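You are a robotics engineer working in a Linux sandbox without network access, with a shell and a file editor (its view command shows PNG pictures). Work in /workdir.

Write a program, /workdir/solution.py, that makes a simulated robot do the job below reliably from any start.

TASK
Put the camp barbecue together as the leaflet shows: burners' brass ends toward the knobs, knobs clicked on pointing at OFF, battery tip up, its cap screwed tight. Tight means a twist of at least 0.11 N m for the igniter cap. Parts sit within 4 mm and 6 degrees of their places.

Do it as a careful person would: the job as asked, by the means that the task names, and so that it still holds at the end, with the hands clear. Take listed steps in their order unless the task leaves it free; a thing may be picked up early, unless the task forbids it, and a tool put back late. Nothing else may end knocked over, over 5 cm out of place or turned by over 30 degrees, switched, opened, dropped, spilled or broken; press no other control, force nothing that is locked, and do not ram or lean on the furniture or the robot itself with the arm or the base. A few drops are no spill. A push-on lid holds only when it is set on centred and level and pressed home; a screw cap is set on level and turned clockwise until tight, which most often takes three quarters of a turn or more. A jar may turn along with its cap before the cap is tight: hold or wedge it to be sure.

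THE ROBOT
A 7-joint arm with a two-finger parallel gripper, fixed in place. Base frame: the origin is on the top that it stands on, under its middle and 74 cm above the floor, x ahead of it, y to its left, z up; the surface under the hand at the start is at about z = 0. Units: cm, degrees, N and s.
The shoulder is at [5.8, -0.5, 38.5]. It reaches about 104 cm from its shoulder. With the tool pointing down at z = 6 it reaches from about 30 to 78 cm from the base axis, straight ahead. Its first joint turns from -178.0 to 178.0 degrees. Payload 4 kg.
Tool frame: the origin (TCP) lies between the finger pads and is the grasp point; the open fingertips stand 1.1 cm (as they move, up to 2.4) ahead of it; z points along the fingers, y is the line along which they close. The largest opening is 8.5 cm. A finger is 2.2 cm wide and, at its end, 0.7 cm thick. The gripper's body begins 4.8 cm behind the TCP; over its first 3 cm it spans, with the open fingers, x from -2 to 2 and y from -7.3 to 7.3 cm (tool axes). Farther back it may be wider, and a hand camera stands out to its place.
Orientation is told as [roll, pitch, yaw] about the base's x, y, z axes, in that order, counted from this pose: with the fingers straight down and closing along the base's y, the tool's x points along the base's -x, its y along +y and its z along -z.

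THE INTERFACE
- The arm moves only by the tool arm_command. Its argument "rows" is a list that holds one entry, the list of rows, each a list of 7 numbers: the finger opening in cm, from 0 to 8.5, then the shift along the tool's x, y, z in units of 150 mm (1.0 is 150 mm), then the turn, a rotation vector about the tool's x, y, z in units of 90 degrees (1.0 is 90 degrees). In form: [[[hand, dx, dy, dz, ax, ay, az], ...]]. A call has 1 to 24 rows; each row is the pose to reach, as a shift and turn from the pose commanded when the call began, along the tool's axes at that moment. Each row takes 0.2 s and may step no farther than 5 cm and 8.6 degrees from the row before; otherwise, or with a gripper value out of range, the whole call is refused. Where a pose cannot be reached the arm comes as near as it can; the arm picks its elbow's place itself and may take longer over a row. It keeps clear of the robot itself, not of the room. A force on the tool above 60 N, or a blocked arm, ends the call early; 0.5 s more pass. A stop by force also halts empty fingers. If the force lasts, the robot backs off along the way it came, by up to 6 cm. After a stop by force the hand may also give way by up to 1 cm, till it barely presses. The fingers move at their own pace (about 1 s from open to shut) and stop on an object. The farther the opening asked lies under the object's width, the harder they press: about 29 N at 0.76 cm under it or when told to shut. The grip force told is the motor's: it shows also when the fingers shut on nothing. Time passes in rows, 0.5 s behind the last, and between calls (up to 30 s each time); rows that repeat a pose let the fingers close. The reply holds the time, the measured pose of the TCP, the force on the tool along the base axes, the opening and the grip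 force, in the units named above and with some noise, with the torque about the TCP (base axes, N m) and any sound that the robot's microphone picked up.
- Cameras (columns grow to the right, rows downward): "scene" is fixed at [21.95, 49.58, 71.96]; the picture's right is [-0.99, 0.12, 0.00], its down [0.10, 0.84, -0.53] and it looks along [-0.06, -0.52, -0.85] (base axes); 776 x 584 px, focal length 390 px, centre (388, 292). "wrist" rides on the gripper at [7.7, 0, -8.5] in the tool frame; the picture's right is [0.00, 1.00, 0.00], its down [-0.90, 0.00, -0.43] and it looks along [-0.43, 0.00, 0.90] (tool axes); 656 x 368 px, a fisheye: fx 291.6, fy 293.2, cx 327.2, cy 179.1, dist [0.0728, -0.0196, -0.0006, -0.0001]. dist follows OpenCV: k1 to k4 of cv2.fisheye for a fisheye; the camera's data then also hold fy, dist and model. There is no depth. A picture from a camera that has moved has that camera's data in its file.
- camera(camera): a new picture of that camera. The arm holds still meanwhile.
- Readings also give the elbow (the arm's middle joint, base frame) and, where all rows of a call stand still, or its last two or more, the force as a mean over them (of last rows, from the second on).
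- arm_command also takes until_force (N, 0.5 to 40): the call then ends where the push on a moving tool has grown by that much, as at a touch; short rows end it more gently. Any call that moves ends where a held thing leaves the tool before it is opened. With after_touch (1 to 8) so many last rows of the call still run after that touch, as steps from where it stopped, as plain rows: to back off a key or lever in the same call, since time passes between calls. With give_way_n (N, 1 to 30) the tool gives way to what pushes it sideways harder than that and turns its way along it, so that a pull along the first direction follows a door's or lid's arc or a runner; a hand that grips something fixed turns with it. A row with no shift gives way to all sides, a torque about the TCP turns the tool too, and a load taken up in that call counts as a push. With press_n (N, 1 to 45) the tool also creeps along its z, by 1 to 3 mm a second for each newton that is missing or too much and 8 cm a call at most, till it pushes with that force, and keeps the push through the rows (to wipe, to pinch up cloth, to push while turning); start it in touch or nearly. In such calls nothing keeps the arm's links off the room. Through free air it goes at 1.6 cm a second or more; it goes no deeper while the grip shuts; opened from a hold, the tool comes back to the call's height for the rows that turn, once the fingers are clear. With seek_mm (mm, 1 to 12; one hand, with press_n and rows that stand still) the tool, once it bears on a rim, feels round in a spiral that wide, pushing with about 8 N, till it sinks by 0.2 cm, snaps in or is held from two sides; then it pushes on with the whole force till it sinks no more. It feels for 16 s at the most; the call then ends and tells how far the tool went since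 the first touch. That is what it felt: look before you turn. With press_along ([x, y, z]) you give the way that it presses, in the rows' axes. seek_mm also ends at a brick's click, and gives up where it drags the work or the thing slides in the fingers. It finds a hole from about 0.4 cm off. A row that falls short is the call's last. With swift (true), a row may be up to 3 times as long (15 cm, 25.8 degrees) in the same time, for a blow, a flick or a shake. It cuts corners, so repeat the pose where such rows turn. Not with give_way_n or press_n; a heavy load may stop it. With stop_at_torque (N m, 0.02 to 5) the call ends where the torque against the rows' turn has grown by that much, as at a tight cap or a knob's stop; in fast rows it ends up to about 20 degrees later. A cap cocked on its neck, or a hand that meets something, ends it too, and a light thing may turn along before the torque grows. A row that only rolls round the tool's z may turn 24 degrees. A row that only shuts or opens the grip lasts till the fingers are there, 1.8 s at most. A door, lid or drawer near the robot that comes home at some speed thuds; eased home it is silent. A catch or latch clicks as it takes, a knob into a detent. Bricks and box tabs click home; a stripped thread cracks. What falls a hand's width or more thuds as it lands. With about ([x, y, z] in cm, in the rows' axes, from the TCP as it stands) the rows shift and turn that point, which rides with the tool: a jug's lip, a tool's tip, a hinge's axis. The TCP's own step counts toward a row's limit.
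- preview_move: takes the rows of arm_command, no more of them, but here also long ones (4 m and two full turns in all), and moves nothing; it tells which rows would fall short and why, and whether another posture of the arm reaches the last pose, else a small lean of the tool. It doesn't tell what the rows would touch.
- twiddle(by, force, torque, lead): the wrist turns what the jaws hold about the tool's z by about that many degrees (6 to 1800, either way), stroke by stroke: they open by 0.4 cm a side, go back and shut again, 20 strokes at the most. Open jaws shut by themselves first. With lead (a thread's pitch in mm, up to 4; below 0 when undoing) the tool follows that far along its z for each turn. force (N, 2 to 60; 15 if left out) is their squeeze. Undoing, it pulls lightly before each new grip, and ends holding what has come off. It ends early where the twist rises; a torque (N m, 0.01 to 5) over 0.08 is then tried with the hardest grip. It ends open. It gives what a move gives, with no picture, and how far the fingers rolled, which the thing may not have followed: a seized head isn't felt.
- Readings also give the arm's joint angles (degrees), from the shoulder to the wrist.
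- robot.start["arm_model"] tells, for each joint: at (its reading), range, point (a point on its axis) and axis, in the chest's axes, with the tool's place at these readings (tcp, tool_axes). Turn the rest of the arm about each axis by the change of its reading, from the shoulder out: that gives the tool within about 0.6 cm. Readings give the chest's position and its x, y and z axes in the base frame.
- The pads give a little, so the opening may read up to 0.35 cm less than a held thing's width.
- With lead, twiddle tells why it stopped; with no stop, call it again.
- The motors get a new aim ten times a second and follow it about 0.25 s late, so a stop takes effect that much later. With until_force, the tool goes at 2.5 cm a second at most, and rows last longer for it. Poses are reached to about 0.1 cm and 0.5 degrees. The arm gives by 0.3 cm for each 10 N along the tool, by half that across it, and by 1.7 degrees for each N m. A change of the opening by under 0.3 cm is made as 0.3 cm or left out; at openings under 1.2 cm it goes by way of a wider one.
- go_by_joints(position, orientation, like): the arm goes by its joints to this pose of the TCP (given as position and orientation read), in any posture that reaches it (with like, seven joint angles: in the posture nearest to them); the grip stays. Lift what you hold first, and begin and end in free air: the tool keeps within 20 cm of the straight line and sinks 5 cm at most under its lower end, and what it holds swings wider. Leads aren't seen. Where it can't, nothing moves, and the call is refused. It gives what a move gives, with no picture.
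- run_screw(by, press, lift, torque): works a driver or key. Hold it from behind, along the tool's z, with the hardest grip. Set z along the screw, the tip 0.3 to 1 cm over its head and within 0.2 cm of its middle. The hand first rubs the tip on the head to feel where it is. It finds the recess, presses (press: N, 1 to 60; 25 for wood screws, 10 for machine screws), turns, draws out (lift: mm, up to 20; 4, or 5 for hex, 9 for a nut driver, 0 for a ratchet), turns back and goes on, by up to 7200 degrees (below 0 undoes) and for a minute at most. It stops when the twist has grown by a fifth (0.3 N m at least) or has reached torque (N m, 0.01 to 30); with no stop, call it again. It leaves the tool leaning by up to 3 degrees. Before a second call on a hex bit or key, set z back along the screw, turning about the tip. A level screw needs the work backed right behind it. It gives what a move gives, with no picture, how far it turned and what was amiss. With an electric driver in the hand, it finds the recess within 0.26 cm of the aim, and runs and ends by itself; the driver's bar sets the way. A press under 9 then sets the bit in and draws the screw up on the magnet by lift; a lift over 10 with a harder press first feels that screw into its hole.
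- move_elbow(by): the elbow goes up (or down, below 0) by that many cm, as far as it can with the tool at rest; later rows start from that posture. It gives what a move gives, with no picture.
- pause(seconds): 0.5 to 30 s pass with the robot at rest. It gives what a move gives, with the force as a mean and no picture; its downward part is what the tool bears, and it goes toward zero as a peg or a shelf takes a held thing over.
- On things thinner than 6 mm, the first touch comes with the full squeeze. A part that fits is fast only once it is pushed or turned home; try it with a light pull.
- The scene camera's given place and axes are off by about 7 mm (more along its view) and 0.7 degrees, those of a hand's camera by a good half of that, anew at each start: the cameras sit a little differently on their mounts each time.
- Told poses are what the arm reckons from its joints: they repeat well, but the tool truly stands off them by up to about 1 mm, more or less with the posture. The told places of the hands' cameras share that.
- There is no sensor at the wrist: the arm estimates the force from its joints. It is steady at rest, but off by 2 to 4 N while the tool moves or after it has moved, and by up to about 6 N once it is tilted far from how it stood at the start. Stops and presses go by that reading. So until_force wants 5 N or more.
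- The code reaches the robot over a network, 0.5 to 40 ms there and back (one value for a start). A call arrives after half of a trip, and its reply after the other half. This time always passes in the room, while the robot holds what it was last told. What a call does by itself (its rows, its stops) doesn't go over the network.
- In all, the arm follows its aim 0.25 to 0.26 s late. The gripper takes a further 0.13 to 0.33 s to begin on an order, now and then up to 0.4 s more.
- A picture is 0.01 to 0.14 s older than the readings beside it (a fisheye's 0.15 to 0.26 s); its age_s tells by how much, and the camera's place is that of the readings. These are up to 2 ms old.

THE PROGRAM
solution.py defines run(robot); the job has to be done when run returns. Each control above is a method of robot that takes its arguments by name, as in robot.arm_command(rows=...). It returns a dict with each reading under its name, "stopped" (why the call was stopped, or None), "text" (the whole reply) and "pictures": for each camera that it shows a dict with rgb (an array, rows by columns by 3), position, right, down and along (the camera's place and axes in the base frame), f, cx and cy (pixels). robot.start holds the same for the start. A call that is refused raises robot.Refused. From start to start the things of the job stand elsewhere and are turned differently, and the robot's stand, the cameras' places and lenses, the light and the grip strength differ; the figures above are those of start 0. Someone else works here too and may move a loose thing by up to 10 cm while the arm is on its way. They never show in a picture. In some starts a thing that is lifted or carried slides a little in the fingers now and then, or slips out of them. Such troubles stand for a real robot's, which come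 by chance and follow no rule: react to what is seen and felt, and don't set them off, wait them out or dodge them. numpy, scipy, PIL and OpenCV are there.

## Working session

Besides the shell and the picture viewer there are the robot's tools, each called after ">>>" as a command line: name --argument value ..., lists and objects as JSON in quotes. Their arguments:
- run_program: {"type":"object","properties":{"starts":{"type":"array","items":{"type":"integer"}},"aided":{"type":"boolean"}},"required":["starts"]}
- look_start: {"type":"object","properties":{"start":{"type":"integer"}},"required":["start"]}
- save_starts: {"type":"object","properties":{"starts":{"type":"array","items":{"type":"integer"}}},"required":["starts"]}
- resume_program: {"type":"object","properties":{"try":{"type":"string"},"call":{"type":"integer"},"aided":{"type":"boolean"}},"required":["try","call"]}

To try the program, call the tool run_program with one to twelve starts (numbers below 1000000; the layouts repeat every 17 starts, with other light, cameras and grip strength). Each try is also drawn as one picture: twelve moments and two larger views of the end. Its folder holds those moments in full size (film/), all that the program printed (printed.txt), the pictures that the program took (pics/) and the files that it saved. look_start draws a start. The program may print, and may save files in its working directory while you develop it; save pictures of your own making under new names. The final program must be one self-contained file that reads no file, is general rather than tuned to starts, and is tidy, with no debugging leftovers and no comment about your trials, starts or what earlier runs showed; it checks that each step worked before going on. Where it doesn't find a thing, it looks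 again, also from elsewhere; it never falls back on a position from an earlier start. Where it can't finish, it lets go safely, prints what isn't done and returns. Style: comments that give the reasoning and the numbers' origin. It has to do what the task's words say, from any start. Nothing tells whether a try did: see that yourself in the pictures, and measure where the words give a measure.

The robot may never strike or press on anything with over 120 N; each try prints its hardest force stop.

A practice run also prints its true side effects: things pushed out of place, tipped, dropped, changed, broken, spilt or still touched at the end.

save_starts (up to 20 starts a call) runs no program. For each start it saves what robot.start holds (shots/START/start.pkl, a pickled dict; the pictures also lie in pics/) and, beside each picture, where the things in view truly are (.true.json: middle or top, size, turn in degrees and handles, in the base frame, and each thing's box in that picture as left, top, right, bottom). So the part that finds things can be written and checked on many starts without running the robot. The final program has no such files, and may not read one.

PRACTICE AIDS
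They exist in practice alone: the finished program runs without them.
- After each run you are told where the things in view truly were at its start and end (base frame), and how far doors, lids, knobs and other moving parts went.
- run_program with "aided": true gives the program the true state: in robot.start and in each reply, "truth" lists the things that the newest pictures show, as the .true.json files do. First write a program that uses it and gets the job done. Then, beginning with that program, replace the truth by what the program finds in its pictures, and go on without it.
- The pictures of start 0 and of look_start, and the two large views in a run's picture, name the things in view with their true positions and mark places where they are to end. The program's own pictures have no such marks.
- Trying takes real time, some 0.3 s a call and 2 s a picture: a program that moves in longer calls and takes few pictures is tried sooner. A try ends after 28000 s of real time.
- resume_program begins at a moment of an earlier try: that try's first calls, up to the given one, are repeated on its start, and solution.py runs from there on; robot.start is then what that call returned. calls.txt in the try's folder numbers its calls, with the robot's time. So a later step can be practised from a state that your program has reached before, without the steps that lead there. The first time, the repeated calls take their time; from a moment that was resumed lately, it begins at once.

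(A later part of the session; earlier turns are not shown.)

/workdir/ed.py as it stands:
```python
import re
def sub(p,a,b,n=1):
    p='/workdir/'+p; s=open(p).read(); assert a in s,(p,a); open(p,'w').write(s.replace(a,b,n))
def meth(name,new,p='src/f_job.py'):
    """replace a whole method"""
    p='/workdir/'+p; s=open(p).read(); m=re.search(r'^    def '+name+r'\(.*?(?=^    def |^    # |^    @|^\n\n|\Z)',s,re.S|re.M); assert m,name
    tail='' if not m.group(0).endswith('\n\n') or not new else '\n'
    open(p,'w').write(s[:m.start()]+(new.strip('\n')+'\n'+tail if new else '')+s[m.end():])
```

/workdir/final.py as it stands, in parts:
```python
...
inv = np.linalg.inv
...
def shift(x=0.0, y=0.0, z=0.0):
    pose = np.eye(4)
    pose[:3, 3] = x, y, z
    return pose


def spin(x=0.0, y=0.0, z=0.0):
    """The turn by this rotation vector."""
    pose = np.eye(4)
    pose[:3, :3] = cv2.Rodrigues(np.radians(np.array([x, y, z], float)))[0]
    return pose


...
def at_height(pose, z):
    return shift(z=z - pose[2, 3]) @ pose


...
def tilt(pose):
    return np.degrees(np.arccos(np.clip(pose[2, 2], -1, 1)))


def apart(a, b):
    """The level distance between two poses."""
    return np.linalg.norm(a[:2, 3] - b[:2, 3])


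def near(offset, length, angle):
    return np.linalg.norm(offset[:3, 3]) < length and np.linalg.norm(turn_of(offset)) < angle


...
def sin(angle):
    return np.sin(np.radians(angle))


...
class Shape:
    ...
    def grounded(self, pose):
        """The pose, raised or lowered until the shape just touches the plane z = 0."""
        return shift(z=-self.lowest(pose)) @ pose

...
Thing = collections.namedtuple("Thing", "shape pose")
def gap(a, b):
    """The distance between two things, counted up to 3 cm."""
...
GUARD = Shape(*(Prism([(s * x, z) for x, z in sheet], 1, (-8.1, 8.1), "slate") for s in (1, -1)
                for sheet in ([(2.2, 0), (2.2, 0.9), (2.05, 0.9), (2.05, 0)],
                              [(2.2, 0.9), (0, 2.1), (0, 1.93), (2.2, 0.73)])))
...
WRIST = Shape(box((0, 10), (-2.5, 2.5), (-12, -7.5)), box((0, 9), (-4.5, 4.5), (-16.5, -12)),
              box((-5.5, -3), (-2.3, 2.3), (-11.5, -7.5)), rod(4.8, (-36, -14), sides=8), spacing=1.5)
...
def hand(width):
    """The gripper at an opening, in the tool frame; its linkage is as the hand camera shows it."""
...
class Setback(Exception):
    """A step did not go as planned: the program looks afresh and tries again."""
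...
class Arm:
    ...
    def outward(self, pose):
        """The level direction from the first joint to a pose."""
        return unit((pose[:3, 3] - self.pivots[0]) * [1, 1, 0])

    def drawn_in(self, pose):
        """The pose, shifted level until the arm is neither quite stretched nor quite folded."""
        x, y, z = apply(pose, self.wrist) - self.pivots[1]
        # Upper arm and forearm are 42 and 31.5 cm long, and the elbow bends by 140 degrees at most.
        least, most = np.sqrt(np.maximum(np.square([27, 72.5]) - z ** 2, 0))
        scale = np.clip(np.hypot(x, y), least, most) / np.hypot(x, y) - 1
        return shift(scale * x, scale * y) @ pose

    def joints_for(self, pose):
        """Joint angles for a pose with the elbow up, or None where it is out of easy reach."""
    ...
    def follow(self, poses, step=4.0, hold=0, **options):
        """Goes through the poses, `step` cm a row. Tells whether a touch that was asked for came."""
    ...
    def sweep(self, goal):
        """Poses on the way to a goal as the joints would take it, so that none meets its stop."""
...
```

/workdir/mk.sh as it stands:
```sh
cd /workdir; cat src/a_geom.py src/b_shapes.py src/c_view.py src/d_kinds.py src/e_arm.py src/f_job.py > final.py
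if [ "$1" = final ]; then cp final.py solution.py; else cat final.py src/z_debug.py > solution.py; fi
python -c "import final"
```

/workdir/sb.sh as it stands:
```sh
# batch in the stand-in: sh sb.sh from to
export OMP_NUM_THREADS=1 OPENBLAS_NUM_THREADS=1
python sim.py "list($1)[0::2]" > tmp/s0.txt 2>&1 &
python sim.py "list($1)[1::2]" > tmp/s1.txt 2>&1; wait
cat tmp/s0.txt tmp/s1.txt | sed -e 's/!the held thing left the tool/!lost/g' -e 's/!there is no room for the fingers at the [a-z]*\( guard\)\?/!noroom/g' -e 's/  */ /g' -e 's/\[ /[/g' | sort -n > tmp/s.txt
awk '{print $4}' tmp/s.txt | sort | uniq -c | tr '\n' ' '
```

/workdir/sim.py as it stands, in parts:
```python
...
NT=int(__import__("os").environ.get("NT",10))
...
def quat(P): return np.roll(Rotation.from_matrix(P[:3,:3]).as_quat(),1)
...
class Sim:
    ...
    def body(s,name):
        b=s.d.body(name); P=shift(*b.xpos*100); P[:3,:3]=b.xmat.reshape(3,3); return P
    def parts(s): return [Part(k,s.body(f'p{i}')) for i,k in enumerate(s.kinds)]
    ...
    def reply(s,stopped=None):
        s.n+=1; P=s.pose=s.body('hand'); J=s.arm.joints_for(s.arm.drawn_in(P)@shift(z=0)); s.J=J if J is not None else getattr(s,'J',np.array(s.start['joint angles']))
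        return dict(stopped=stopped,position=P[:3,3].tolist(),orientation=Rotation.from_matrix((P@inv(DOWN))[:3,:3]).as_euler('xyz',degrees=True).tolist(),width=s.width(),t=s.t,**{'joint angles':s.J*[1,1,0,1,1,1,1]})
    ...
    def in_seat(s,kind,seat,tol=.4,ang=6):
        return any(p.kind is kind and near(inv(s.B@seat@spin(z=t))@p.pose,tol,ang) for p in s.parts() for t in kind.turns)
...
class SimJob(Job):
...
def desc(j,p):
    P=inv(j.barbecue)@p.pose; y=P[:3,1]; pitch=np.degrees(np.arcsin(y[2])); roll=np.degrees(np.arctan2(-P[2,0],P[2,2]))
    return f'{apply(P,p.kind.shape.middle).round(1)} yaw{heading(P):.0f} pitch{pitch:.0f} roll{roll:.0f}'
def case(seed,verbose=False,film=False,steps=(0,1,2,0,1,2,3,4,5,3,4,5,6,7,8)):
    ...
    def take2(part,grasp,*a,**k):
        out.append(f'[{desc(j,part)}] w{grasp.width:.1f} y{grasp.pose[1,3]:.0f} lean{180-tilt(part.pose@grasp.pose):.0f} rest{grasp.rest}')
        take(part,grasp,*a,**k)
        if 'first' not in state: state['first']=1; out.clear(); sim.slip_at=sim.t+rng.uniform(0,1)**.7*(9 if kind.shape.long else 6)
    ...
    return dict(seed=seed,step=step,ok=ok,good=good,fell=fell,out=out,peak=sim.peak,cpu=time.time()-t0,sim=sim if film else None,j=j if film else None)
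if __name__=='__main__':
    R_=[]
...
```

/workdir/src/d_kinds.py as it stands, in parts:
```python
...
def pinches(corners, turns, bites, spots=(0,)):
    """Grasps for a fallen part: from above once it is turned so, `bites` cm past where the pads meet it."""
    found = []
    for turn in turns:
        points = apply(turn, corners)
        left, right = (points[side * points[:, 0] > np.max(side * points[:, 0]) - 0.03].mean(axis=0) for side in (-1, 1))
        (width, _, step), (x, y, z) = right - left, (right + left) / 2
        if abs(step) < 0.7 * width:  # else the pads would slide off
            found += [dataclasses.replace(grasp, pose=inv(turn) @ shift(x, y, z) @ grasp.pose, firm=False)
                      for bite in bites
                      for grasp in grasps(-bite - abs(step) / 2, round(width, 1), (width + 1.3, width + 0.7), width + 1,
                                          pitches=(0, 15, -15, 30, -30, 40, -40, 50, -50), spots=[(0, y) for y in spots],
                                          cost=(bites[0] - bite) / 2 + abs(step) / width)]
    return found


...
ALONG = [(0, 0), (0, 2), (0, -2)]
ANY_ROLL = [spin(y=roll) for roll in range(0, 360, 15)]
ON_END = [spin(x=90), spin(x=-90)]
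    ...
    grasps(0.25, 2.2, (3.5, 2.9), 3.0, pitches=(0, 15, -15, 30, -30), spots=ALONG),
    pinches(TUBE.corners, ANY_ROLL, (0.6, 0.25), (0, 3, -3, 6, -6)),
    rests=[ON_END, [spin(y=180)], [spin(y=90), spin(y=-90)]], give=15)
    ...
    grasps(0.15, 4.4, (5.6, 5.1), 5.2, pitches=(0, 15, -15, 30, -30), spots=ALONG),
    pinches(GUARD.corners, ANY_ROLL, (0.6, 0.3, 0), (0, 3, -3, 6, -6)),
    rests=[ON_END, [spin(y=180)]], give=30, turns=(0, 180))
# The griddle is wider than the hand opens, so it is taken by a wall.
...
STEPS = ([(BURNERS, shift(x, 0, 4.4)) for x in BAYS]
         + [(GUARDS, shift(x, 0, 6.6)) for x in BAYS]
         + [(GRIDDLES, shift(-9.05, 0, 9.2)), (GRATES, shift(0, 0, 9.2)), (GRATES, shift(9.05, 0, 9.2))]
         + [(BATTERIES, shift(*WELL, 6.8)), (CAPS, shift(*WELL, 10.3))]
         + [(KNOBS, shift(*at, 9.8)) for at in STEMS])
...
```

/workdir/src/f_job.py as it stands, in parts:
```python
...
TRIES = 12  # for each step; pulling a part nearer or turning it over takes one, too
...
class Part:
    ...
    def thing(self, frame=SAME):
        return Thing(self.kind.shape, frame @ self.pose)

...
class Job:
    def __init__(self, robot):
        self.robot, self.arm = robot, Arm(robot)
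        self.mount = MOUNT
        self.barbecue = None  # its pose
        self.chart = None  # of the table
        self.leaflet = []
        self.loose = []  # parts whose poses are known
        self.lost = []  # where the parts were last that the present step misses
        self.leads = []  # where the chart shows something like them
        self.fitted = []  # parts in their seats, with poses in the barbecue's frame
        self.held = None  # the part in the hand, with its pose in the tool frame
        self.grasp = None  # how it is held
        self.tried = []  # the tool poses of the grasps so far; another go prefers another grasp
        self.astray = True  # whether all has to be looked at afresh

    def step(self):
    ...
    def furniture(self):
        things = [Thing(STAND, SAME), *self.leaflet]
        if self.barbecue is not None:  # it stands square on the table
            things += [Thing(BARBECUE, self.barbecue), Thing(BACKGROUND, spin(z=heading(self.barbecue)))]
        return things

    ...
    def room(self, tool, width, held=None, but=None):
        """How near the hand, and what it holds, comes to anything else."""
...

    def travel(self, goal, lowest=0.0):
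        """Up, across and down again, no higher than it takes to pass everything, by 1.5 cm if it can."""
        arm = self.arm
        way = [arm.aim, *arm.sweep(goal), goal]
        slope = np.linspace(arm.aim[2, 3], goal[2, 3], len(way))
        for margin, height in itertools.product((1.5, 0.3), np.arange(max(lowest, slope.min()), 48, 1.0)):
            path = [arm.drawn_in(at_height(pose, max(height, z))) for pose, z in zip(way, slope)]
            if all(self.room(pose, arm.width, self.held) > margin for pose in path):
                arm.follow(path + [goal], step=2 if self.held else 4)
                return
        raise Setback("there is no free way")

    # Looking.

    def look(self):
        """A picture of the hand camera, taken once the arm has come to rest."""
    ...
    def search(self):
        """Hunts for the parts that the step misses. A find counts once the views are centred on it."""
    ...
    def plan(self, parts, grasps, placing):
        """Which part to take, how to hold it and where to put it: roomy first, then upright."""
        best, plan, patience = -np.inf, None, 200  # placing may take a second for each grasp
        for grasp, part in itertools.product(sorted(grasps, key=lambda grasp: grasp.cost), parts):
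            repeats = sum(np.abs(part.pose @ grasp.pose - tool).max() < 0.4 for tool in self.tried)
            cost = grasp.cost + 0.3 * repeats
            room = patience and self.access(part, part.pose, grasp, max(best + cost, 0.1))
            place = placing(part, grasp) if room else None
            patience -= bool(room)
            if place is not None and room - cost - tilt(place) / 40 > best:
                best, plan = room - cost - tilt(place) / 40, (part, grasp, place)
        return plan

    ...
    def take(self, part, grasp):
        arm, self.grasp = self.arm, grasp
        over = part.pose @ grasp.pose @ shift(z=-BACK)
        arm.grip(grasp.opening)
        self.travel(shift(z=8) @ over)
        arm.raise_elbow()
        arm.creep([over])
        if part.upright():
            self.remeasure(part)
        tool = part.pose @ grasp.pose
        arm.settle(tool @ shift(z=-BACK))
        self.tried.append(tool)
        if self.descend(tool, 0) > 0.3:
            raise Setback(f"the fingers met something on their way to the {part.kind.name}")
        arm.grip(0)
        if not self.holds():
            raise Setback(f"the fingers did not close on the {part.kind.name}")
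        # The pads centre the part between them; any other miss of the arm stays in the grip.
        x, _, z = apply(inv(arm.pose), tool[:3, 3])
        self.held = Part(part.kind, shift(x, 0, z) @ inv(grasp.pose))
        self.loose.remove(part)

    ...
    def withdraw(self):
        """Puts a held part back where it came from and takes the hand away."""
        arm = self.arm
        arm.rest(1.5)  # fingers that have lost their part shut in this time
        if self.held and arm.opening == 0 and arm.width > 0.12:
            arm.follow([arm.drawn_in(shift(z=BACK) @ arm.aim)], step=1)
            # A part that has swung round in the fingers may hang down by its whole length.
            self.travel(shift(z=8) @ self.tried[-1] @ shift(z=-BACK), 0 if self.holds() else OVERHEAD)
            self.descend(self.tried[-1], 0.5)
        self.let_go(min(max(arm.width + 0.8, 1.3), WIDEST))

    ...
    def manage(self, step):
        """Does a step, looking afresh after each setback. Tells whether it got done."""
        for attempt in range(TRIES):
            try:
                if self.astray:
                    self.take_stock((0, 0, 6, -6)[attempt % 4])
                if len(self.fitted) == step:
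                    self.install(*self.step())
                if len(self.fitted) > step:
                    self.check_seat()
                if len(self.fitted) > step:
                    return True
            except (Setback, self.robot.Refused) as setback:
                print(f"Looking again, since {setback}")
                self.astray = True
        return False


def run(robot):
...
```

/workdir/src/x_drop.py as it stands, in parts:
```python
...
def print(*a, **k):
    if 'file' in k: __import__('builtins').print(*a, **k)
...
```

```bash
cd /workdir && export OMP_NUM_THREADS=1 OPENBLAS_NUM_THREADS=1 && python - <<'EOF'
from ed import *
sub('src/d_kinds.py','''        left, right = (points[side * points[:, 0] > np.max(side * points[:, 0]) - 0.03].mean(axis=0) for side in (-1, 1))
''','''        sides = (points[side * points[:, 0] > np.max(side * points[:, 0]) - 0.03] for side in (-1, 1))
        left, right = ((side.min(axis=0) + side.max(axis=0)) / 2 for side in sides)
''')
EOF
sh mk.sh; (sh sb.sh 'range(110)' > tmp/sb.out 2>&1 &) ; sleep 570; cat tmp/s0.txt tmp/s1.txt | awk '{print $4}' | sort | uniq -c
```

```text
      1 FAIL
     95 GOOD
```

```bash
cd /workdir && cat tmp/sb.out; grep -v GOOD tmp/s.txt | cut -c1-1500; echo; awk '{print length($0), $0}' tmp/s.txt | sort -rn | sed -n 1,8p | cut -c1-900; echo; grep -o 'peak[0-9]*' tmp/s.txt | sort -k1.5 -n | tail -3; grep -o 'cpu[0-9]*' tmp/s.txt | sort -k1.4 -n | tail -3
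```

```text
      1 FAIL      95 GOOD 6 step 3 FAIL peak12 cpu90 !lost [[37.7 -13.5 1.1] yaw6 pitch0 roll-0] w4.4 y0 lean0 rest0 [[44.7 -18. 1.1] yaw-1 pitch0 roll-0] w4.4 y6 lean0 rest0 [[60.5 -16.2 1.1] yaw-15 pitch0 roll-0] w4.4 y0 lean0 rest0 [[50.9 -22.5 0.9] yaw-5 pitch-0 roll-152] w4.5 y1 lean51 rest1 !lost [[52.1 -23.4 1. ] yaw-6 pitch-0 roll-153] w4.5 y1 lean51 rest1 !lost [[53.2 -24. 1.1] yaw-6 pitch1 roll-153] w4.5 y1 lean50 rest1 !lost [[54.6 -24.8 1. ] yaw-7 pitch-1 roll-151] w4.3 y1 lean41 rest1 !lost [[55.7 -24.9 1.1] yaw-7 pitch1 roll-151] w4.3 y1 lean39 rest1 !lost [[57.1 -25.2 1. ] yaw-7 pitch0 roll-151] w4.3 y1 lean40 rest1 !lost [[58.4 -25.3 1.1] yaw-7 pitch1 roll-150] w4.3 y1 lean39 rest1 !lost [[59.8 -25.2 1. ] yaw-7 pitch1 roll-151] w4.3 y2 lean41 rest1 !lost [[61.2 -25.1 1. ] yaw-7 pitch-0 roll-150] w4.3 y2 lean40 rest1 !lost [[62.6 -24.4 1. ] yaw-9 pitch1 roll-151] w4.3 y2 lean41 rest1 !lost LEFT {[51.9 -23.9 6. ] yaw-17 pitch-15 roll-109}

940 6 step 3 FAIL peak12 cpu90 !lost [[37.7 -13.5 1.1] yaw6 pitch0 roll-0] w4.4 y0 lean0 rest0 [[44.7 -18. 1.1] yaw-1 pitch0 roll-0] w4.4 y6 lean0 rest0 [[60.5 -16.2 1.1] yaw-15 pitch0 roll-0] w4.4 y0 lean0 rest0 [[50.9 -22.5 0.9] yaw-5 pitch-0 roll-152] w4.5 y1 lean51 rest1 !lost [[52.1 -23.4 1. ] yaw-6 pitch-0 roll-153] w4.5 y1 lean51 rest1 !lost [[53.2 -24. 1.1] yaw-6 pitch1 roll-153] w4.5 y1 lean50 rest1 !lost [[54.6 -24.8 1. ] yaw-7 pitch-1 roll-151] w4.3 y1 lean41 rest1 !lost [[55.7 -24.9 1.1] yaw-7 pitch1 roll-151] w4.3 y1 lean39 rest1 !lost [[57.1 -25.2 1. ] yaw-7 pitch0 roll-151] w4.3 y1 lean40 rest1 !lost [[58.4 -25.3 1.1] yaw-7 pitch1 roll-150] w4.3 y1 lean39 rest1 !lost [[59.8 -25.2 1. ] yaw-7 pitch1 roll-151] w4.3 y2 lean41 rest1 !lost [[61.2 -25.1 1. ] yaw-7 pitch-0 roll-150] w4.3 y2 lean40 rest1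 !lost [[62.6 -24.4 1. ] yaw-9 pitch1 roll-151] w4.3 y2 lean41 rest1 !lost LEFT
483 94 step 1 GOOD peak55 cpu19 !slipped [[-0.2 -4.9 7.8] yaw-0 pitch-43 roll-1] w2.2 y-2 lean43 rest0 !lost [[-2.4 -1. 6.5] yaw-22 pitch-9 roll-151] w2.3 y-1 lean33 rest1 !something is in the hand's way [[-2.5 -0.9 6.6] yaw-23 pitch-10 roll-145] w2.3 y-1 lean31 rest1 !something is in the hand's way [[-2.4 -0.7 6.6] yaw-22 pitch-9 roll-118] w1.6 y-1 lean40 rest1 [[27.8 -19.5 7.3] yaw10 pitch-90 roll150] w2.2 y-1 lean50 rest0 [[25.7 -28.9 0.8] yaw88 pitch0 roll-0] w2.2 y0 lean0 rest0
440 18 step 0 GOOD peak7 cpu18 !lost [[30.3 -16.4 0.8] yaw-5 pitch0 roll-0] w2.2 y0 lean0 rest0 [[19.8 -18.5 0.8] yaw2 pitch0 roll-0] w2.2 y-2 lean0 rest0 [[18.5 -15.1 2.3] yaw-47 pitch11 roll169] w2.3 y4 lean29 rest1 !the fingers did not close on the burner [[21.5 -12.5 0.9] yaw-31 pitch0 roll-174] w2.2 y2 lean41 rest1 [[27.1 -20.3 7.3] yaw64 pitch-89 roll-41] w2.2 y-1 lean49 rest0 [[27. -20.5 0.8] yaw-16 pitch0 roll-0] w2.2 y0 lean0 rest0
416 52 step 4 GOOD peak9 cpu40 !slipped [[58.3 -6.7 1. ] yaw-143 pitch0 roll-0] w4.4 y0 lean0 rest0 [[21. -15.4 1. ] yaw0 pitch-0 roll152] w4.3 y-1 lean40 rest1 !lost [[19.8 -15.7 1. ] yaw0 pitch0 roll149] w4.3 y-1 lean40 rest1 !lost [[20. -16.8 1.1] yaw-0 pitch-1 roll-151] w4.5 y-1 lean41 rest1 [[30.8 -18.4 8.1] yaw124 pitch-90 roll24] w4.4 y-1 lean50 rest0 [[38.8 -18.3 1. ] yaw107 pitch0 roll-0] w4.4 y0 lean0 rest0
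400 99 step 3 GOOD peak6 cpu30 !lost [[45.3 -15.5 1. ] yaw10 pitch0 roll-0] w4.4 y0 lean0 rest0 [[58.2 -6.7 1. ] yaw-144 pitch0 roll-0] w4.4 y0 lean0 rest0 [[18.4 -14.8 0.9] yaw-10 pitch0 roll151] w4.5 y-6 lean14 rest2 [[30.6 -15.9 1.1] yaw-13 pitch1 roll153] w4.5 y-1 lean43 rest1 [[28.4 -16.8 8.1] yaw-73 pitch-90 roll160] w4.4 y-1 lean50 rest0 [[31. -16.3 1. ] yaw17 pitch0 roll-0] w4.4 y0 lean0 rest0
335 75 step 0 GOOD peak7 cpu64 !lost [[-10.6 -3.7 7.4] yaw2 pitch-38 roll-179] w2.3 y-4 lean25 rest1 [[65.5 -12.9 7.3] yaw-34 pitch-89 roll-33] w2.3 y-1 lean50 rest0 [[31.9 -16.2 0.9] yaw-4 pitch1 roll5] w2.2 y0 lean5 rest0 [[62.7 -8.6 0.9] yaw15 pitch0 roll5] w2.2 y0 lean5 rest0 [[20.8 -16.8 0.9] yaw2 pitch0 roll-6] w2.2 y-2 lean6 rest0
283 5 step 2 GOOD peak7 cpu15 !lost [[12.5 -6.5 8.6] yaw-0 pitch-54 roll133] w2.0 y-7 lean49 rest0 [[29.3 -19.3 0.9] yaw-16 pitch1 roll-175] w2.2 y-1 lean41 rest1 [[27. -20.2 7.3] yaw102 pitch-89 roll-124] w2.2 y-1 lean50 rest0 [[26.9 -18.3 0.8] yaw-16 pitch0 roll-0] w2.2 y0 lean0 rest0
276 34 step 1 GOOD peak7 cpu11 !lost [[26.9 -16.9 0.8] yaw2 pitch0 roll-0] w2.2 y0 lean0 rest0 [[17.7 -13.1 1.2] yaw-2 pitch1 roll-92] w1.6 y-4 lean41 rest1 [[52.5 -22.6 7.3] yaw151 pitch-89 roll76] w2.2 y-1 lean50 rest0 [[52.6 -20.2 0.8] yaw168 pitch0 roll-0] w2.2 y0 lean0 rest0

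peak9
peak12
peak55
cpu40
cpu64
cpu90
```

```bash
cd /workdir && export OMP_NUM_THREADS=1 OPENBLAS_NUM_THREADS=1 && python - <<'EOF'
from ed import *
sub('src/d_kinds.py','''    pinches(GUARD.corners, ANY_ROLL, (0.6, 0.3, 0), (0, 3, -3, 6, -6)),
''','''    pinches(GUARD.corners, ANY_ROLL, (0.6, 0.3, 0), LENGTHWISE)
    + [grasp for wall in GUARD.prisms[::2] for grasp in pinches(wall.corners, [spin(y=180)], [0.2], LENGTHWISE)],
''')
sub('src/d_kinds.py','''(0.6, 0.25), (0, 3, -3, 6, -6))''','''(0.6, 0.25), LENGTHWISE)''')
sub('src/d_kinds.py','''ANY_ROLL = ''','''LENGTHWISE = (0, 3, -3, 6, -6)
ANY_ROLL = ''')
sub('src/f_job.py','''            repeats = sum(np.abs(part.pose @ grasp.pose - tool).max() < 0.4 for tool in self.tried)
''','''            repeats = sum(near(inv(grasp.pose) @ other.pose, 1.5, 20) for other in self.tried)
''')
sub('src/f_job.py','''        self.tried = []  # the tool poses of the grasps so far; another go prefers another grasp
''','''        self.source = None  # where the tool took it
        self.tried = []  # the present step's grasps so far; another go prefers another grasp
''')
sub('src/f_job.py','''        self.tried.append(tool)
''','''        self.source = tool
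        self.tried.append(grasp)
''')
sub('src/f_job.py','self.tried[-1]','self.source',2)
sub('src/f_job.py','''        for attempt in range(TRIES):
''','''        self.tried = []
        for attempt in range(TRIES):
''')
EOF
sh mk.sh
cat > tmp/pose.py <<'EOF'
"""stand-in with the part placed by hand: python tmp/pose.py step roll 'seeds' """
import sys; sys.path.insert(0,'/workdir')
from sim import *
def placed(seed,step,fn,lay=None):
    rng=np.random.default_rng(seed); sim=Sim(int(rng.integers(17)) if lay is None else lay,step,rng); j=SimJob(sim,step); out=[]; kind,seat=STEPS[step]
    final.print=lambda *a:out.append('!'+str(a[0])[21:])
    i=min((i for i,p in enumerate(sim.parts()) if i>=step and p.kind is kind),key=lambda i:apart(sim.parts()[i].pose,sim.B)); P=fn(sim,sim.parts()[i],rng)
    a=sim.m.jnt_qposadr[sim.m.body(f'p{i}').jntadr[0]]; sim.d.qpos[a:a+7]=np.r_[P[:3,3]/100,quat(P)]; sim.run(sim.goal,8.5,1.5); j.search()
    take=j.take
    def take2(part,grasp): out.append(f'[{desc(j,part)}] w{grasp.width:.1f} y{grasp.pose[1,3]:.0f} lean{180-tilt(part.pose@grasp.pose):.0f} rest{grasp.rest}'); take(part,grasp)
    tug=j.tug; j.tug=lambda ps:(out.append('TUG'+''.join('{'+desc(j,p)+'}' for p in ps)),tug(ps)); j.take=take2; t0=time.time(); final.TRIES=NT; ok=j.manage(step); n=step+1
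    while ok and n<9 and STEPS[n][0] is kind: ok=j.manage(n); n+=1
    good=ok and all(sim.in_seat(*STEPS[i]) for i in range(n))
    print(seed,'GOOD' if good else 'WRONG' if ok else 'FAIL',f'peak{sim.peak:.0f} cpu{time.time()-t0:.0f}',' '.join(out).replace('!the held thing left the tool','!lost').replace('  ',' '),flush=True)
if __name__=='__main__':
    roll=float(sys.argv[2])
    for seed in eval(sys.argv[3]): placed(seed,int(sys.argv[1]),lambda sim,p,rng:shift(z=.1)@p.kind.shape.grounded(p.pose@spin(y=roll*rng.choice([1,-1]))))
EOF
(timeout 550 python tmp/pose.py 5 152 'range(0,16,2)' > tmp/a.txt 2>&1 & timeout 550 python tmp/pose.py 5 152 'range(1,16,2)' > tmp/b.txt 2>&1; wait); cat tmp/a.txt tmp/b.txt | cut -c1-500
```

```text
0 GOOD peak7 cpu17 [[58.5 -6.6 1. ] yaw-55 pitch-0 roll-150] w0.2 y-1 lean48 rest1 [[ 27.4 -22.3  8.1] yaw27 pitch-90 roll-82] w4.4 y-1 lean50 rest0 [[ 34.9 -20.4  1. ] yaw106 pitch0 roll-0] w4.4 y0 lean15 rest0
2 FAIL peak66 cpu46 [[58.9 -7.7 1. ] yaw-56 pitch-0 roll151] w0.2 y-1 lean55 rest1 !there is no free way [[59.1 -7.6 0.9] yaw-55 pitch-0 roll151] w0.2 y-1 lean56 rest1 !there is no free way !there is no free way [[59.2 -7.6 0.9] yaw-55 pitch0 roll152] w4.5 y-1 lean42 rest1 !there is no free way [[59.3 -7.7 1. ] yaw-55 pitch0 roll150] w0.2 y-4 lean48 rest1 !there is no free way [[59.1 -7.7 1. ] yaw-56 pitch1 roll153] w4.5 y-1 lean42 rest1 !lost !there is no free way [[57.9 -5.7 0.9] yaw-57 pitch0
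4 GOOD peak6 cpu9 [[ 61. -15.1  0.9] yaw174 pitch-0 roll-152] w0.2 y1 lean47 rest1 [[ 29. -22.  8.1] yaw115 pitch89 roll-162] w4.4 y1 lean51 rest0 [[ 35. -20.1  1. ] yaw-78 pitch0 roll-0] w4.4 y0 lean0 rest0
6 GOOD peak7 cpu10 [[ 59.7 -12.  1.1] yaw-20 pitch-1 roll-151] w0.2 y-1 lean55 rest1 [[ 27.4 -22.1  8.1] yaw-93 pitch-89 roll160] w4.4 y-1 lean51 rest0 [[ 34.7 -20.4  1. ] yaw105 pitch0 roll-0] w4.4 y0 lean0 rest0
8 GOOD peak10 cpu43 [[ 60. -14.9  1. ] yaw174 pitch0 roll150] w4.3 y1 lean50 rest1 !lost [[ 61.2 -16.4  1. ] yaw173 pitch0 roll153] w4.3 y1 lean40 rest1 !lost [[ 62.5 -16.7  1.1] yaw173 pitch-1 roll150] w4.3 y4 lean41 rest1 !lost [[ 63.8 -16.9  1. ] yaw175 pitch-0 roll151] w4.3 y-2 lean40 rest1 !lost [[ 65.3 -16.4  1.2] yaw175 pitch-1 roll150] w0.2 y0 lean30 rest2 [[ 34.7 -20.  1.1] yaw104 pitch-1 roll-149] w0.2 y1 lean49 rest1 [[ 26.9 -22.  8.1] yaw-137 pitch89 roll58] w4.4 y1 lean50 rest0 [[ 3
10 GOOD peak6 cpu11 [[ 57.4 -13.2  1. ] yaw-165 pitch-0 roll-150] w0.2 y1 lean49 rest1 [[ 29.1 -22.2  8.1] yaw-48 pitch90 roll3] w4.4 y1 lean50 rest0 [[ 34.7 -20.2  1.1] yaw-74 pitch0 roll-0] w4.4 y0 lean15 rest0
12 GOOD peak6 cpu14 [[ 60.2 -10.6  1. ] yaw-28 pitch0 roll151] w0.2 y-1 lean48 rest1 [[ 29.1 -22.1  8.1] yaw155 pitch-90 roll15] w4.4 y-1 lean50 rest0 !there is no free way [[ 29.1 -22.2  8.1] yaw170 pitch-89 roll33] w4.4 y-1 lean49 rest0 [[ 56.6 -20.4  1. ] yaw-103 pitch0 roll-0] w4.4 y0 lean15 rest0
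14 GOOD peak7 cpu11 [[ 59.1 -12.7  1. ] yaw-60 pitch-1 roll-151] w0.2 y-1 lean47 rest1 [[ 28.8 -20.2  8.2] yaw-145 pitch-88 roll108] w4.4 y-1 lean51 rest0 [[ 34.8 -20.2  1. ] yaw107 pitch0 roll-0] w4.4 y0 lean0 rest0
1 GOOD peak6 cpu15 [[59.8 -8.5 1. ] yaw32 pitch-0 roll-152] w0.2 y1 lean48 rest1 [[ 29. -16.4  8.1] yaw93 pitch90 roll163] w4.4 y1 lean50 rest0 [[ 34.9 -16.3  1. ] yaw-103 pitch0 roll-0] w4.4 y0 lean0 rest0
3 GOOD peak6 cpu13 [[ 56.6 -13.4  1. ] yaw-165 pitch0 roll149] w4.5 y-1 lean43 rest1 [[ 26.9 -22.3  8.1] yaw-45 pitch-90 roll-118] w4.4 y-1 lean50 rest0 [[ 34.8 -20.4  1.1] yaw76 pitch0 roll-0] w4.4 y0 lean15 rest0
5 GOOD peak5 cpu10 [[ 59.2 -22.7  1. ] yaw-112 pitch0 roll-152] w0.2 y-1 lean47 rest1 [[ 29.1 -20.3  8.1] yaw-157 pitch-89 roll127] w4.4 y-1 lean51 rest0 [[ 35. -20.3  1. ] yaw75 pitch0 roll-0] w4.4 y0 lean0 rest0
7 GOOD peak6 cpu15 [[58.6 -6.3 0.9] yaw-145 pitch0 roll-151] w0.2 y-2 lean48 rest1 [[ 21.4 -22.4  1. ] yaw113 pitch-0 roll152] w0.2 y-1 lean47 rest1 [[ 28.5 -18.4  8.1] yaw178 pitch-89 roll-111] w4.4 y-1 lean50 rest0 [[ 34.8 -18.1  1. ] yaw-73 pitch0 roll-0] w4.4 y0 lean0 rest0
9 GOOD peak7 cpu11 [[ 59.6 -11.9  1. ] yaw-20 pitch0 roll-151] w4.5 y-1 lean42 rest1 [[ 27.1 -22.2  8.2] yaw159 pitch-88 roll61] w4.4 y-1 lean49 rest0 [[ 34.7 -20.2  1.1] yaw105 pitch0 roll-0] w4.4 y0 lean0 rest0
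11 GOOD peak7 cpu11 [[ 59.7 -13.2  1. ] yaw-60 pitch0 roll152] w0.2 y-1 lean48 rest1 [[ 28.9 -20.2  8.1] yaw-20 pitch-90 roll-126] w4.4 y-1 lean50 rest0 [[ 34.8 -20.3  1. ] yaw107 pitch0 roll-0] w4.4 y0 lean0 rest0
13 GOOD peak6 cpu10 [[ 56.5 -13.6  1. ] yaw-25 pitch-0 roll-149] w4.5 y-1 lean42 rest1 [[ 28.9 -20.3  8.1] yaw-139 pitch-90 roll116] w4.4 y-1 lean50 rest0 [[ 34.9 -20.2  1. ] yaw104 pitch0 roll-0] w4.4 y0 lean0 rest0
15 GOOD peak6 cpu15 [[ 56.7 -13.8  0.9] yaw-26 pitch0 roll-151] w4.5 y-1 lean42 rest1 [[ 21.3 -22.7  2.4] yaw-84 pitch-10 roll-150] w0.2 y-1 lean40 rest1 [[ 29.4 -20.1  8.2] yaw157 pitch-89 roll50] w4.4 y-1 lean49 rest0 [[ 34.8 -20.2  1.1] yaw104 pitch0 roll-0] w4.4 y0 lean0 rest0
```

```bash
cd /workdir && export OMP_NUM_THREADS=1 OPENBLAS_NUM_THREADS=1 && cat > tmp/nf.py <<'EOF'
import sys; sys.path.insert(0,'/workdir/tmp')
from pose import *
_t=Job.travel; N=[0]
def travel(s,goal,lowest=0.):
    try: _t(s,goal,lowest)
    except Setback as e:
        if 'free way' not in str(e): raise
        arm=s.arm; way=[arm.aim,*arm.sweep(goal),goal]; print('from',sys._getframe(1).f_code.co_name,np.round(arm.reply['joint angles']),arm.joints_for(goal).round(),s.held is not None)
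        for p in way[::2]:
            p=arm.drawn_in(at_height(p,30)); print('  ',p[:3,3].round(),round(180-tilt(p)),[round(min(gap(Thing(WRIST,p),o),gap(Thing(hand(3),p),o),gap(s.held.thing(p),o) if s.held else 3),1) for o in s.furniture()])
        N[0]+=1
        if N[0]>1: sys.exit()
        raise
Job.travel=travel
placed(int(sys.argv[1]),5,lambda sim,p,rng:shift(z=.1)@p.kind.shape.grounded(p.pose@spin(y=152*rng.choice([1,-1]))))
EOF
python tmp/nf.py 2; python tmp/nf.py 12
```

```text
from rearrange [ 51.  66.  -0. 130. -99.  51.  56.] [  80.   48.    3.  116.   55.   45. -157.] True
   [ 1. 39. 30.] 55 [3.0, 3.0, 3.0, 3.0]
   [ 3. 35. 30.] 52 [3.0, 3.0, 3.0, 3.0]
   [ 1. 32. 30.] 53 [3.0, 3.0, 3.0, 3.0]
   [-1. 29. 30.] 53 [3.0, 3.0, 3.0, 3.0]
   [-1. 26. 30.] 53 [np.float64(1.1), 3.0, 3.0, 3.0]
   [-1. 23. 30.] 52 [np.float64(-2.2), 3.0, 3.0, 3.0]
   [ 1. 20. 30.] 51 [np.float64(-4.0), 3.0, 3.0, 3.0]
   [ 3. 18. 30.] 49 [np.float64(-3.7), 3.0, 3.0, 3.0]
   [ 6. 16. 30.] 47 [np.float64(0.2), 3.0, 3.0, 3.0]
   [ 9. 15. 30.] 44 [3.0, 3.0, 3.0, 3.0]
   [13. 15. 30.] 42 [np.float64(1.5), 3.0, 3.0, 3.0]
   [17. 15. 30.] 40 [3.0, 3.0, 3.0, 3.0]
   [21. 17. 30.] 39 [3.0, 3.0, 3.0, 3.0]
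   [24. 20. 30.] 38 [3.0, 3.0, 3.0, 3.0]
   [28. 23. 30.] 38 [3.0, 3.0, 3.0, 3.0]
   [31. 27. 30.] 39 [3.0, 3.0, 3.0, 3.0]
from rearrange [ 18.  87.  -0. 128. -12.  -4. 160.] [ 80.  48.   3. 116.  55.  45.  23.] True
   [ 1. 39. 30.] 56 [3.0, 3.0, 3.0, 3.0]
   [16.  4. 30.] 31 [np.float64(-3.7), 3.0, 3.0, 3.0]
   [17.  6. 30.] 30 [np.float64(-1.6), 3.0, 3.0, 3.0]
   [19.  7. 30.] 30 [np.float64(0.6), 3.0, 3.0, 3.0]
   [20.  9. 30.] 30 [np.float64(2.0), 3.0, 3.0, 3.0]
   [22. 11. 30.] 30 [3.0, 3.0, 3.0, 3.0]
   [25. 13. 30.] 30 [3.0, 3.0, 3.0, 3.0]
   [27. 16. 30.] 31 [3.0, 3.0, 3.0, 3.0]
   [29. 20. 30.] 33 [3.0, 3.0, 3.0, 3.0]
   [31. 24. 30.] 36 [3.0, 3.0, 3.0, 3.0]
   [32. 29. 30.] 40 [3.0, 3.0, 3.0, 3.0]
from take [ 129.   44.    0.  140.   68.   23. -160.] [ 24.  59.  -5.  74. -15.  93. 160.] False
   [26. 27. 30.] 50 [3.0, 3.0, 3.0, 3.0]
   [ 3. 25. 30.] 26 [np.float64(-1.2), 3.0, 3.0, 3.0]
   [ 5. 26. 30.] 28 [np.float64(0.7), 3.0, 3.0, 3.0]
   [ 8. 28. 30.] 30 [np.float64(2.9), 3.0, 3.0, 3.0]
   [10. 28. 30.] 32 [3.0, 3.0, 3.0, 3.0]
   [12. 29. 30.] 33 [3.0, 3.0, 3.0, 3.0]
   [14. 29. 30.] 34 [3.0, 3.0, 3.0, 3.0]
   [16. 28. 30.] 35 [3.0, 3.0, 3.0, 3.0]
   [18. 28. 30.] 36 [3.0, 3.0, 3.0, 3.0]
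   [19. 27. 30.] 37 [3.0, 3.0, 3.0, 3.0]
   [21. 27. 30.] 38 [3.0, 3.0, 3.0, 3.0]
   [22. 26. 30.] 38 [3.0, 3.0, 3.0, 3.0]
   [23. 26. 30.] 38 [3.0, 3.0, 3.0, 3.0]
   [24. 25. 30.] 39 [3.0, 3.0, 3.0, 3.0]
   [24. 25. 30.] 39 [3.0, 3.0, 3.0, 3.0]
   [25. 24. 30.] 40 [3.0, 3.0, 3.0, 3.0]
   [26. 24. 30.] 40 [3.0, 3.0, 3.0, 3.0]
   [26. 24. 30.] 41 [3.0, 3.0, 3.0, 3.0]
   [27. 24. 30.] 42 [3.0, 3.0, 3.0, 3.0]
   [28. 25. 30.] 43 [3.0, 3.0, 3.0, 3.0]
   [30. 25. 30.] 44 [3.0, 3.0, 3.0, 3.0]
   [31. 25. 30.] 46 [3.0, 3.0, 3.0, 3.0]
   [33. 25. 30.] 48 [3.0, 3.0, 3.0, 3.0]
   [35. 25. 30.] 50 [3.0, 3.0, 3.0, 3.0]
12 GOOD peak6 cpu19 [[ 60.2 -10.6  1. ] yaw-28 pitch0 roll151] w0.2 y-1 lean48 rest1 [[ 29.1 -22.1  8.1] yaw155 pitch-90 roll15] w4.4 y-1 lean50 rest0 !there is no free way [[ 29.1 -22.2  8.1] yaw170 pitch-89 roll33] w4.4 y-1 lean49 rest0 [[ 56.6 -20.4  1. ] yaw-103 pitch0 roll-0] w4.4 y0 lean15 rest0
```

```bash
cd /workdir && export OMP_NUM_THREADS=1 OPENBLAS_NUM_THREADS=1 && python - <<'EOF'
from ed import *
meth('travel','''    def travel(self, goal, lowest=0.0):
        """Up, across and down again, no higher than it takes to pass everything, by 1.5 cm if it can."""
        arm = self.arm
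        sweep = [arm.aim, *arm.sweep(goal), goal]
        slope = np.linspace(arm.aim[2, 3], goal[2, 3], len(sweep))
        for margin, bulge in itertools.product((1.5, 0.3), (0, 12)):  # a wider arc clears the stand
            way = [shift(*bulge * sin(angle) * arm.outward(pose)) @ pose
                   for pose, angle in zip(sweep, np.linspace(0, 180, len(sweep)))]
            for height in np.arange(max(lowest, slope.min()), 48):
                path = [arm.drawn_in(at_height(pose, max(height, z))) for pose, z in zip(way, slope)]
                if all(self.room(pose, arm.width, self.held) > margin for pose in path):
                    arm.follow(path + [goal], step=2 if self.held else 4)
                    return
        raise Setback("there is no free way")
''')
sub('src/d_kinds.py','(0.6, 0.3, 0), LENGTHWISE','(0.9, 0.45, 0), LENGTHWISE')
EOF
sh mk.sh
(timeout 550 python tmp/pose.py 5 152 '[2,12,8,3,9,13,15,16,17,18]' > tmp/a.txt 2>&1 & timeout 550 python tmp/pose.py 2 180 'range(10)' > tmp/b.txt 2>&1; wait); cat tmp/a.txt tmp/b.txt | cut -c1-330
```

```text
2 GOOD peak6 cpu20 [[58.9 -7.7 1. ] yaw-56 pitch-0 roll151] w0.2 y-1 lean55 rest1 [[ 27. -22.2  8.1] yaw-7 pitch-89 roll-112] w4.4 y-1 lean40 rest0 [[ 34.9 -20.2  1. ] yaw105 pitch0 roll-0] w4.4 y0 lean15 rest0
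12 GOOD peak6 cpu14 [[ 60.2 -10.6  1. ] yaw-28 pitch0 roll151] w0.2 y-1 lean48 rest1 [[ 29.1 -22.1  8.1] yaw155 pitch-90 roll15] w4.4 y-1 lean40 rest0 !there is no free way [[ 29.1 -22.2  8.1] yaw170 pitch-89 roll33] w4.4 y-1 lean39 rest0 [[ 56.4 -20.3  1. ] yaw-103 pitch0 roll-0] w4.4 y0 lean15 rest0
8 GOOD peak11 cpu45 [[ 60. -14.9  1. ] yaw174 pitch0 roll150] w4.3 y1 lean40 rest1 !lost [[ 61.4 -15.  1. ] yaw173 pitch0 roll153] w4.3 y1 lean40 rest1 !lost [[ 62.8 -14.9  1.1] yaw173 pitch-1 roll150] w4.3 y4 lean51 rest1 !lost [[ 64.3 -14.8  1. ] yaw173 pitch-0 roll151] w4.3 y-2 lean40 rest1 !lost [[ 65.8 -14.6  1.2] yaw174 pi
3 GOOD peak8 cpu12 [[ 56.6 -13.4  1. ] yaw-165 pitch0 roll149] w4.5 y-1 lean43 rest1 [[ 26.9 -22.3  8.1] yaw-45 pitch-90 roll-118] w4.4 y-1 lean40 rest0 [[ 34.9 -20.4  1.1] yaw76 pitch0 roll-0] w4.4 y0 lean15 rest0
9 GOOD peak7 cpu13 [[ 59.6 -11.9  1. ] yaw-20 pitch0 roll-151] w0.2 y2 lean56 rest1 [[ 18.5 -24.8  1.1] yaw-75 pitch-1 roll-152] w0.2 y1 lean49 rest1 [[ 28.7 -22.2  8.1] yaw-123 pitch89 roll-132] w4.4 y1 lean41 rest0 [[ 34.7 -20.3  1.1] yaw104 pitch0 roll-0] w4.4 y0 lean0 rest0
13 GOOD peak6 cpu11 [[ 56.5 -13.6  1. ] yaw-25 pitch-0 roll-149] w4.5 y-1 lean42 rest1 [[ 28.9 -20.4  8.1] yaw-139 pitch-90 roll116] w4.4 y-1 lean40 rest0 [[ 35. -20.2  1.1] yaw104 pitch0 roll-0] w4.4 y0 lean0 rest0
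15 GOOD peak7 cpu11 [[ 56.7 -13.8  0.9] yaw-26 pitch0 roll-151] w4.5 y-1 lean42 rest1 [[ 29. -20.4  8.1] yaw84 pitch-89 roll-14] w4.4 y-1 lean39 rest0 [[ 34.9 -20.2  1. ] yaw105 pitch0 roll-0] w4.4 y0 lean0 rest0
16 GOOD peak6 cpu12 [[60.2 -8.4 1. ] yaw154 pitch0 roll-151] w0.2 y1 lean48 rest1 [[ 29. -22.  8.1] yaw4 pitch89 roll-51] w4.4 y1 lean39 rest0 [[ 35. -20.3  1. ] yaw-76 pitch0 roll-0] w4.4 y0 lean0 rest0
17 GOOD peak6 cpu11 [[ 60.8 -14.9  1. ] yaw174 pitch0 roll-153] w0.2 y1 lean47 rest1 [[ 29.3 -21.8  8.1] yaw67 pitch89 roll-118] w4.4 y1 lean41 rest0 [[ 34.8 -20.3  1. ] yaw-77 pitch0 roll-0] w4.4 y0 lean0 rest0
18 GOOD peak7 cpu13 [[ 57.5 -14.2  1. ] yaw-26 pitch-0 roll151] w0.2 y-1 lean48 rest1 [[ 29.1 -19.9  8.1] yaw119 pitch-89 roll-14] w4.4 y-1 lean39 rest0 [[ 34.9 -20.2  1. ] yaw104 pitch0 roll-0] w4.4 y0 lean0 rest0
0 GOOD peak6 cpu10 [[ 32. -19.3  0.9] yaw-8 pitch-0 roll-176] w2.2 y-1 lean40 rest1 [[ 15. -26.1  7.3] yaw-151 pitch-90 roll-53] w2.2 y-1 lean50 rest0 [[ 60.4 -20.2  0.8] yaw-44 pitch0 roll-0] w2.2 y0 lean0 rest0
1 GOOD peak6 cpu7 [[ 32.6 -12.  0.9] yaw-159 pitch-0 roll178] w2.2 y1 lean40 rest1 [[ 27. -20.2  7.3] yaw-61 pitch90 roll166] w2.2 y1 lean50 rest0 [[ 26.9 -16.4  0.8] yaw-163 pitch0 roll-0] w2.2 y0 lean0 rest0
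2 GOOD peak6 cpu6 [[ 32. -19.6  0.9] yaw-7 pitch-1 roll179] w2.2 y-1 lean39 rest1 [[ 15.1 -26.3  7.3] yaw154 pitch-90 roll-102] w2.2 y-1 lean50 rest0 [[ 60.6 -20.3  0.8] yaw-45 pitch0 roll-0] w2.2 y0 lean0 rest0
3 GOOD peak6 cpu5 [[ 23.7 -29.4  0.9] yaw-91 pitch0 roll174] w2.2 y1 lean50 rest1 [[ 27. -20.4  7.3] yaw52 pitch89 roll54] w2.2 y1 lean50 rest0 [[ 44.8 -24.4  0.8] yaw106 pitch0 roll-0] w2.2 y0 lean0 rest0
4 GOOD peak6 cpu5 [[ 31.5 -18.5  0.8] yaw-15 pitch0 roll178] w2.2 y-1 lean40 rest1 [[ 17. -26.4  7.3] yaw119 pitch-89 roll17] w2.2 y-1 lean49 rest0 [[ 16.8 -24.4  0.8] yaw102 pitch0 roll-0] w2.2 y0 lean0 rest0
5 GOOD peak7 cpu5 [[ 31.9 -15.9  0.8] yaw-4 pitch-0 roll178] w2.2 y-1 lean40 rest1 [[ 24.9 -20.2  7.3] yaw-130 pitch-89 roll123] w2.2 y-1 lean51 rest0 [[62.5 -6.6 0.8] yaw-15 pitch0 roll-0] w2.2 y0 lean0 rest0
6 GOOD peak6 cpu5 [[ 32.4 -28.  0.9] yaw80 pitch-1 roll-178] w2.2 y1 lean51 rest1 [[ 26.7 -18.4  7.3] yaw-54 pitch89 roll-25] w2.2 y1 lean49 rest0 [[ 22.9 -22.4  0.8] yaw135 pitch0 roll-0] w2.2 y0 lean0 rest0
7 GOOD peak7 cpu6 [[ 31.4 -15.3  0.9] yaw2 pitch1 roll-180] w2.2 y-1 lean41 rest1 [[ 24.7 -18.4  7.3] yaw46 pitch-89 roll-61] w2.2 y-1 lean50 rest0 [[ 24.9 -18.2  0.9] yaw-14 pitch-0 roll-6] w2.2 y0 lean6 rest0
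8 GOOD peak6 cpu6 [[ 31.8 -18.7  0.8] yaw-16 pitch0 roll177] w2.2 y-1 lean40 rest1 [[ 16.9 -26.1  7.3] yaw-172 pitch-89 roll88] w2.2 y-1 lean50 rest0 [[ 16.9 -24.3  0.8] yaw103 pitch0 roll-0] w2.2 y0 lean0 rest0
9 GOOD peak8 cpu5 [[ 32.3 -28.1  0.8] yaw81 pitch0 roll-179] w2.2 y1 lean50 rest1 [[ 27.1 -18.2  7.3] yaw40 pitch88 roll-116] w2.2 y1 lean51 rest0 [[ 22.9 -22.2  0.8] yaw135 pitch0 roll-0] w2.2 y0 lean0 rest0
```

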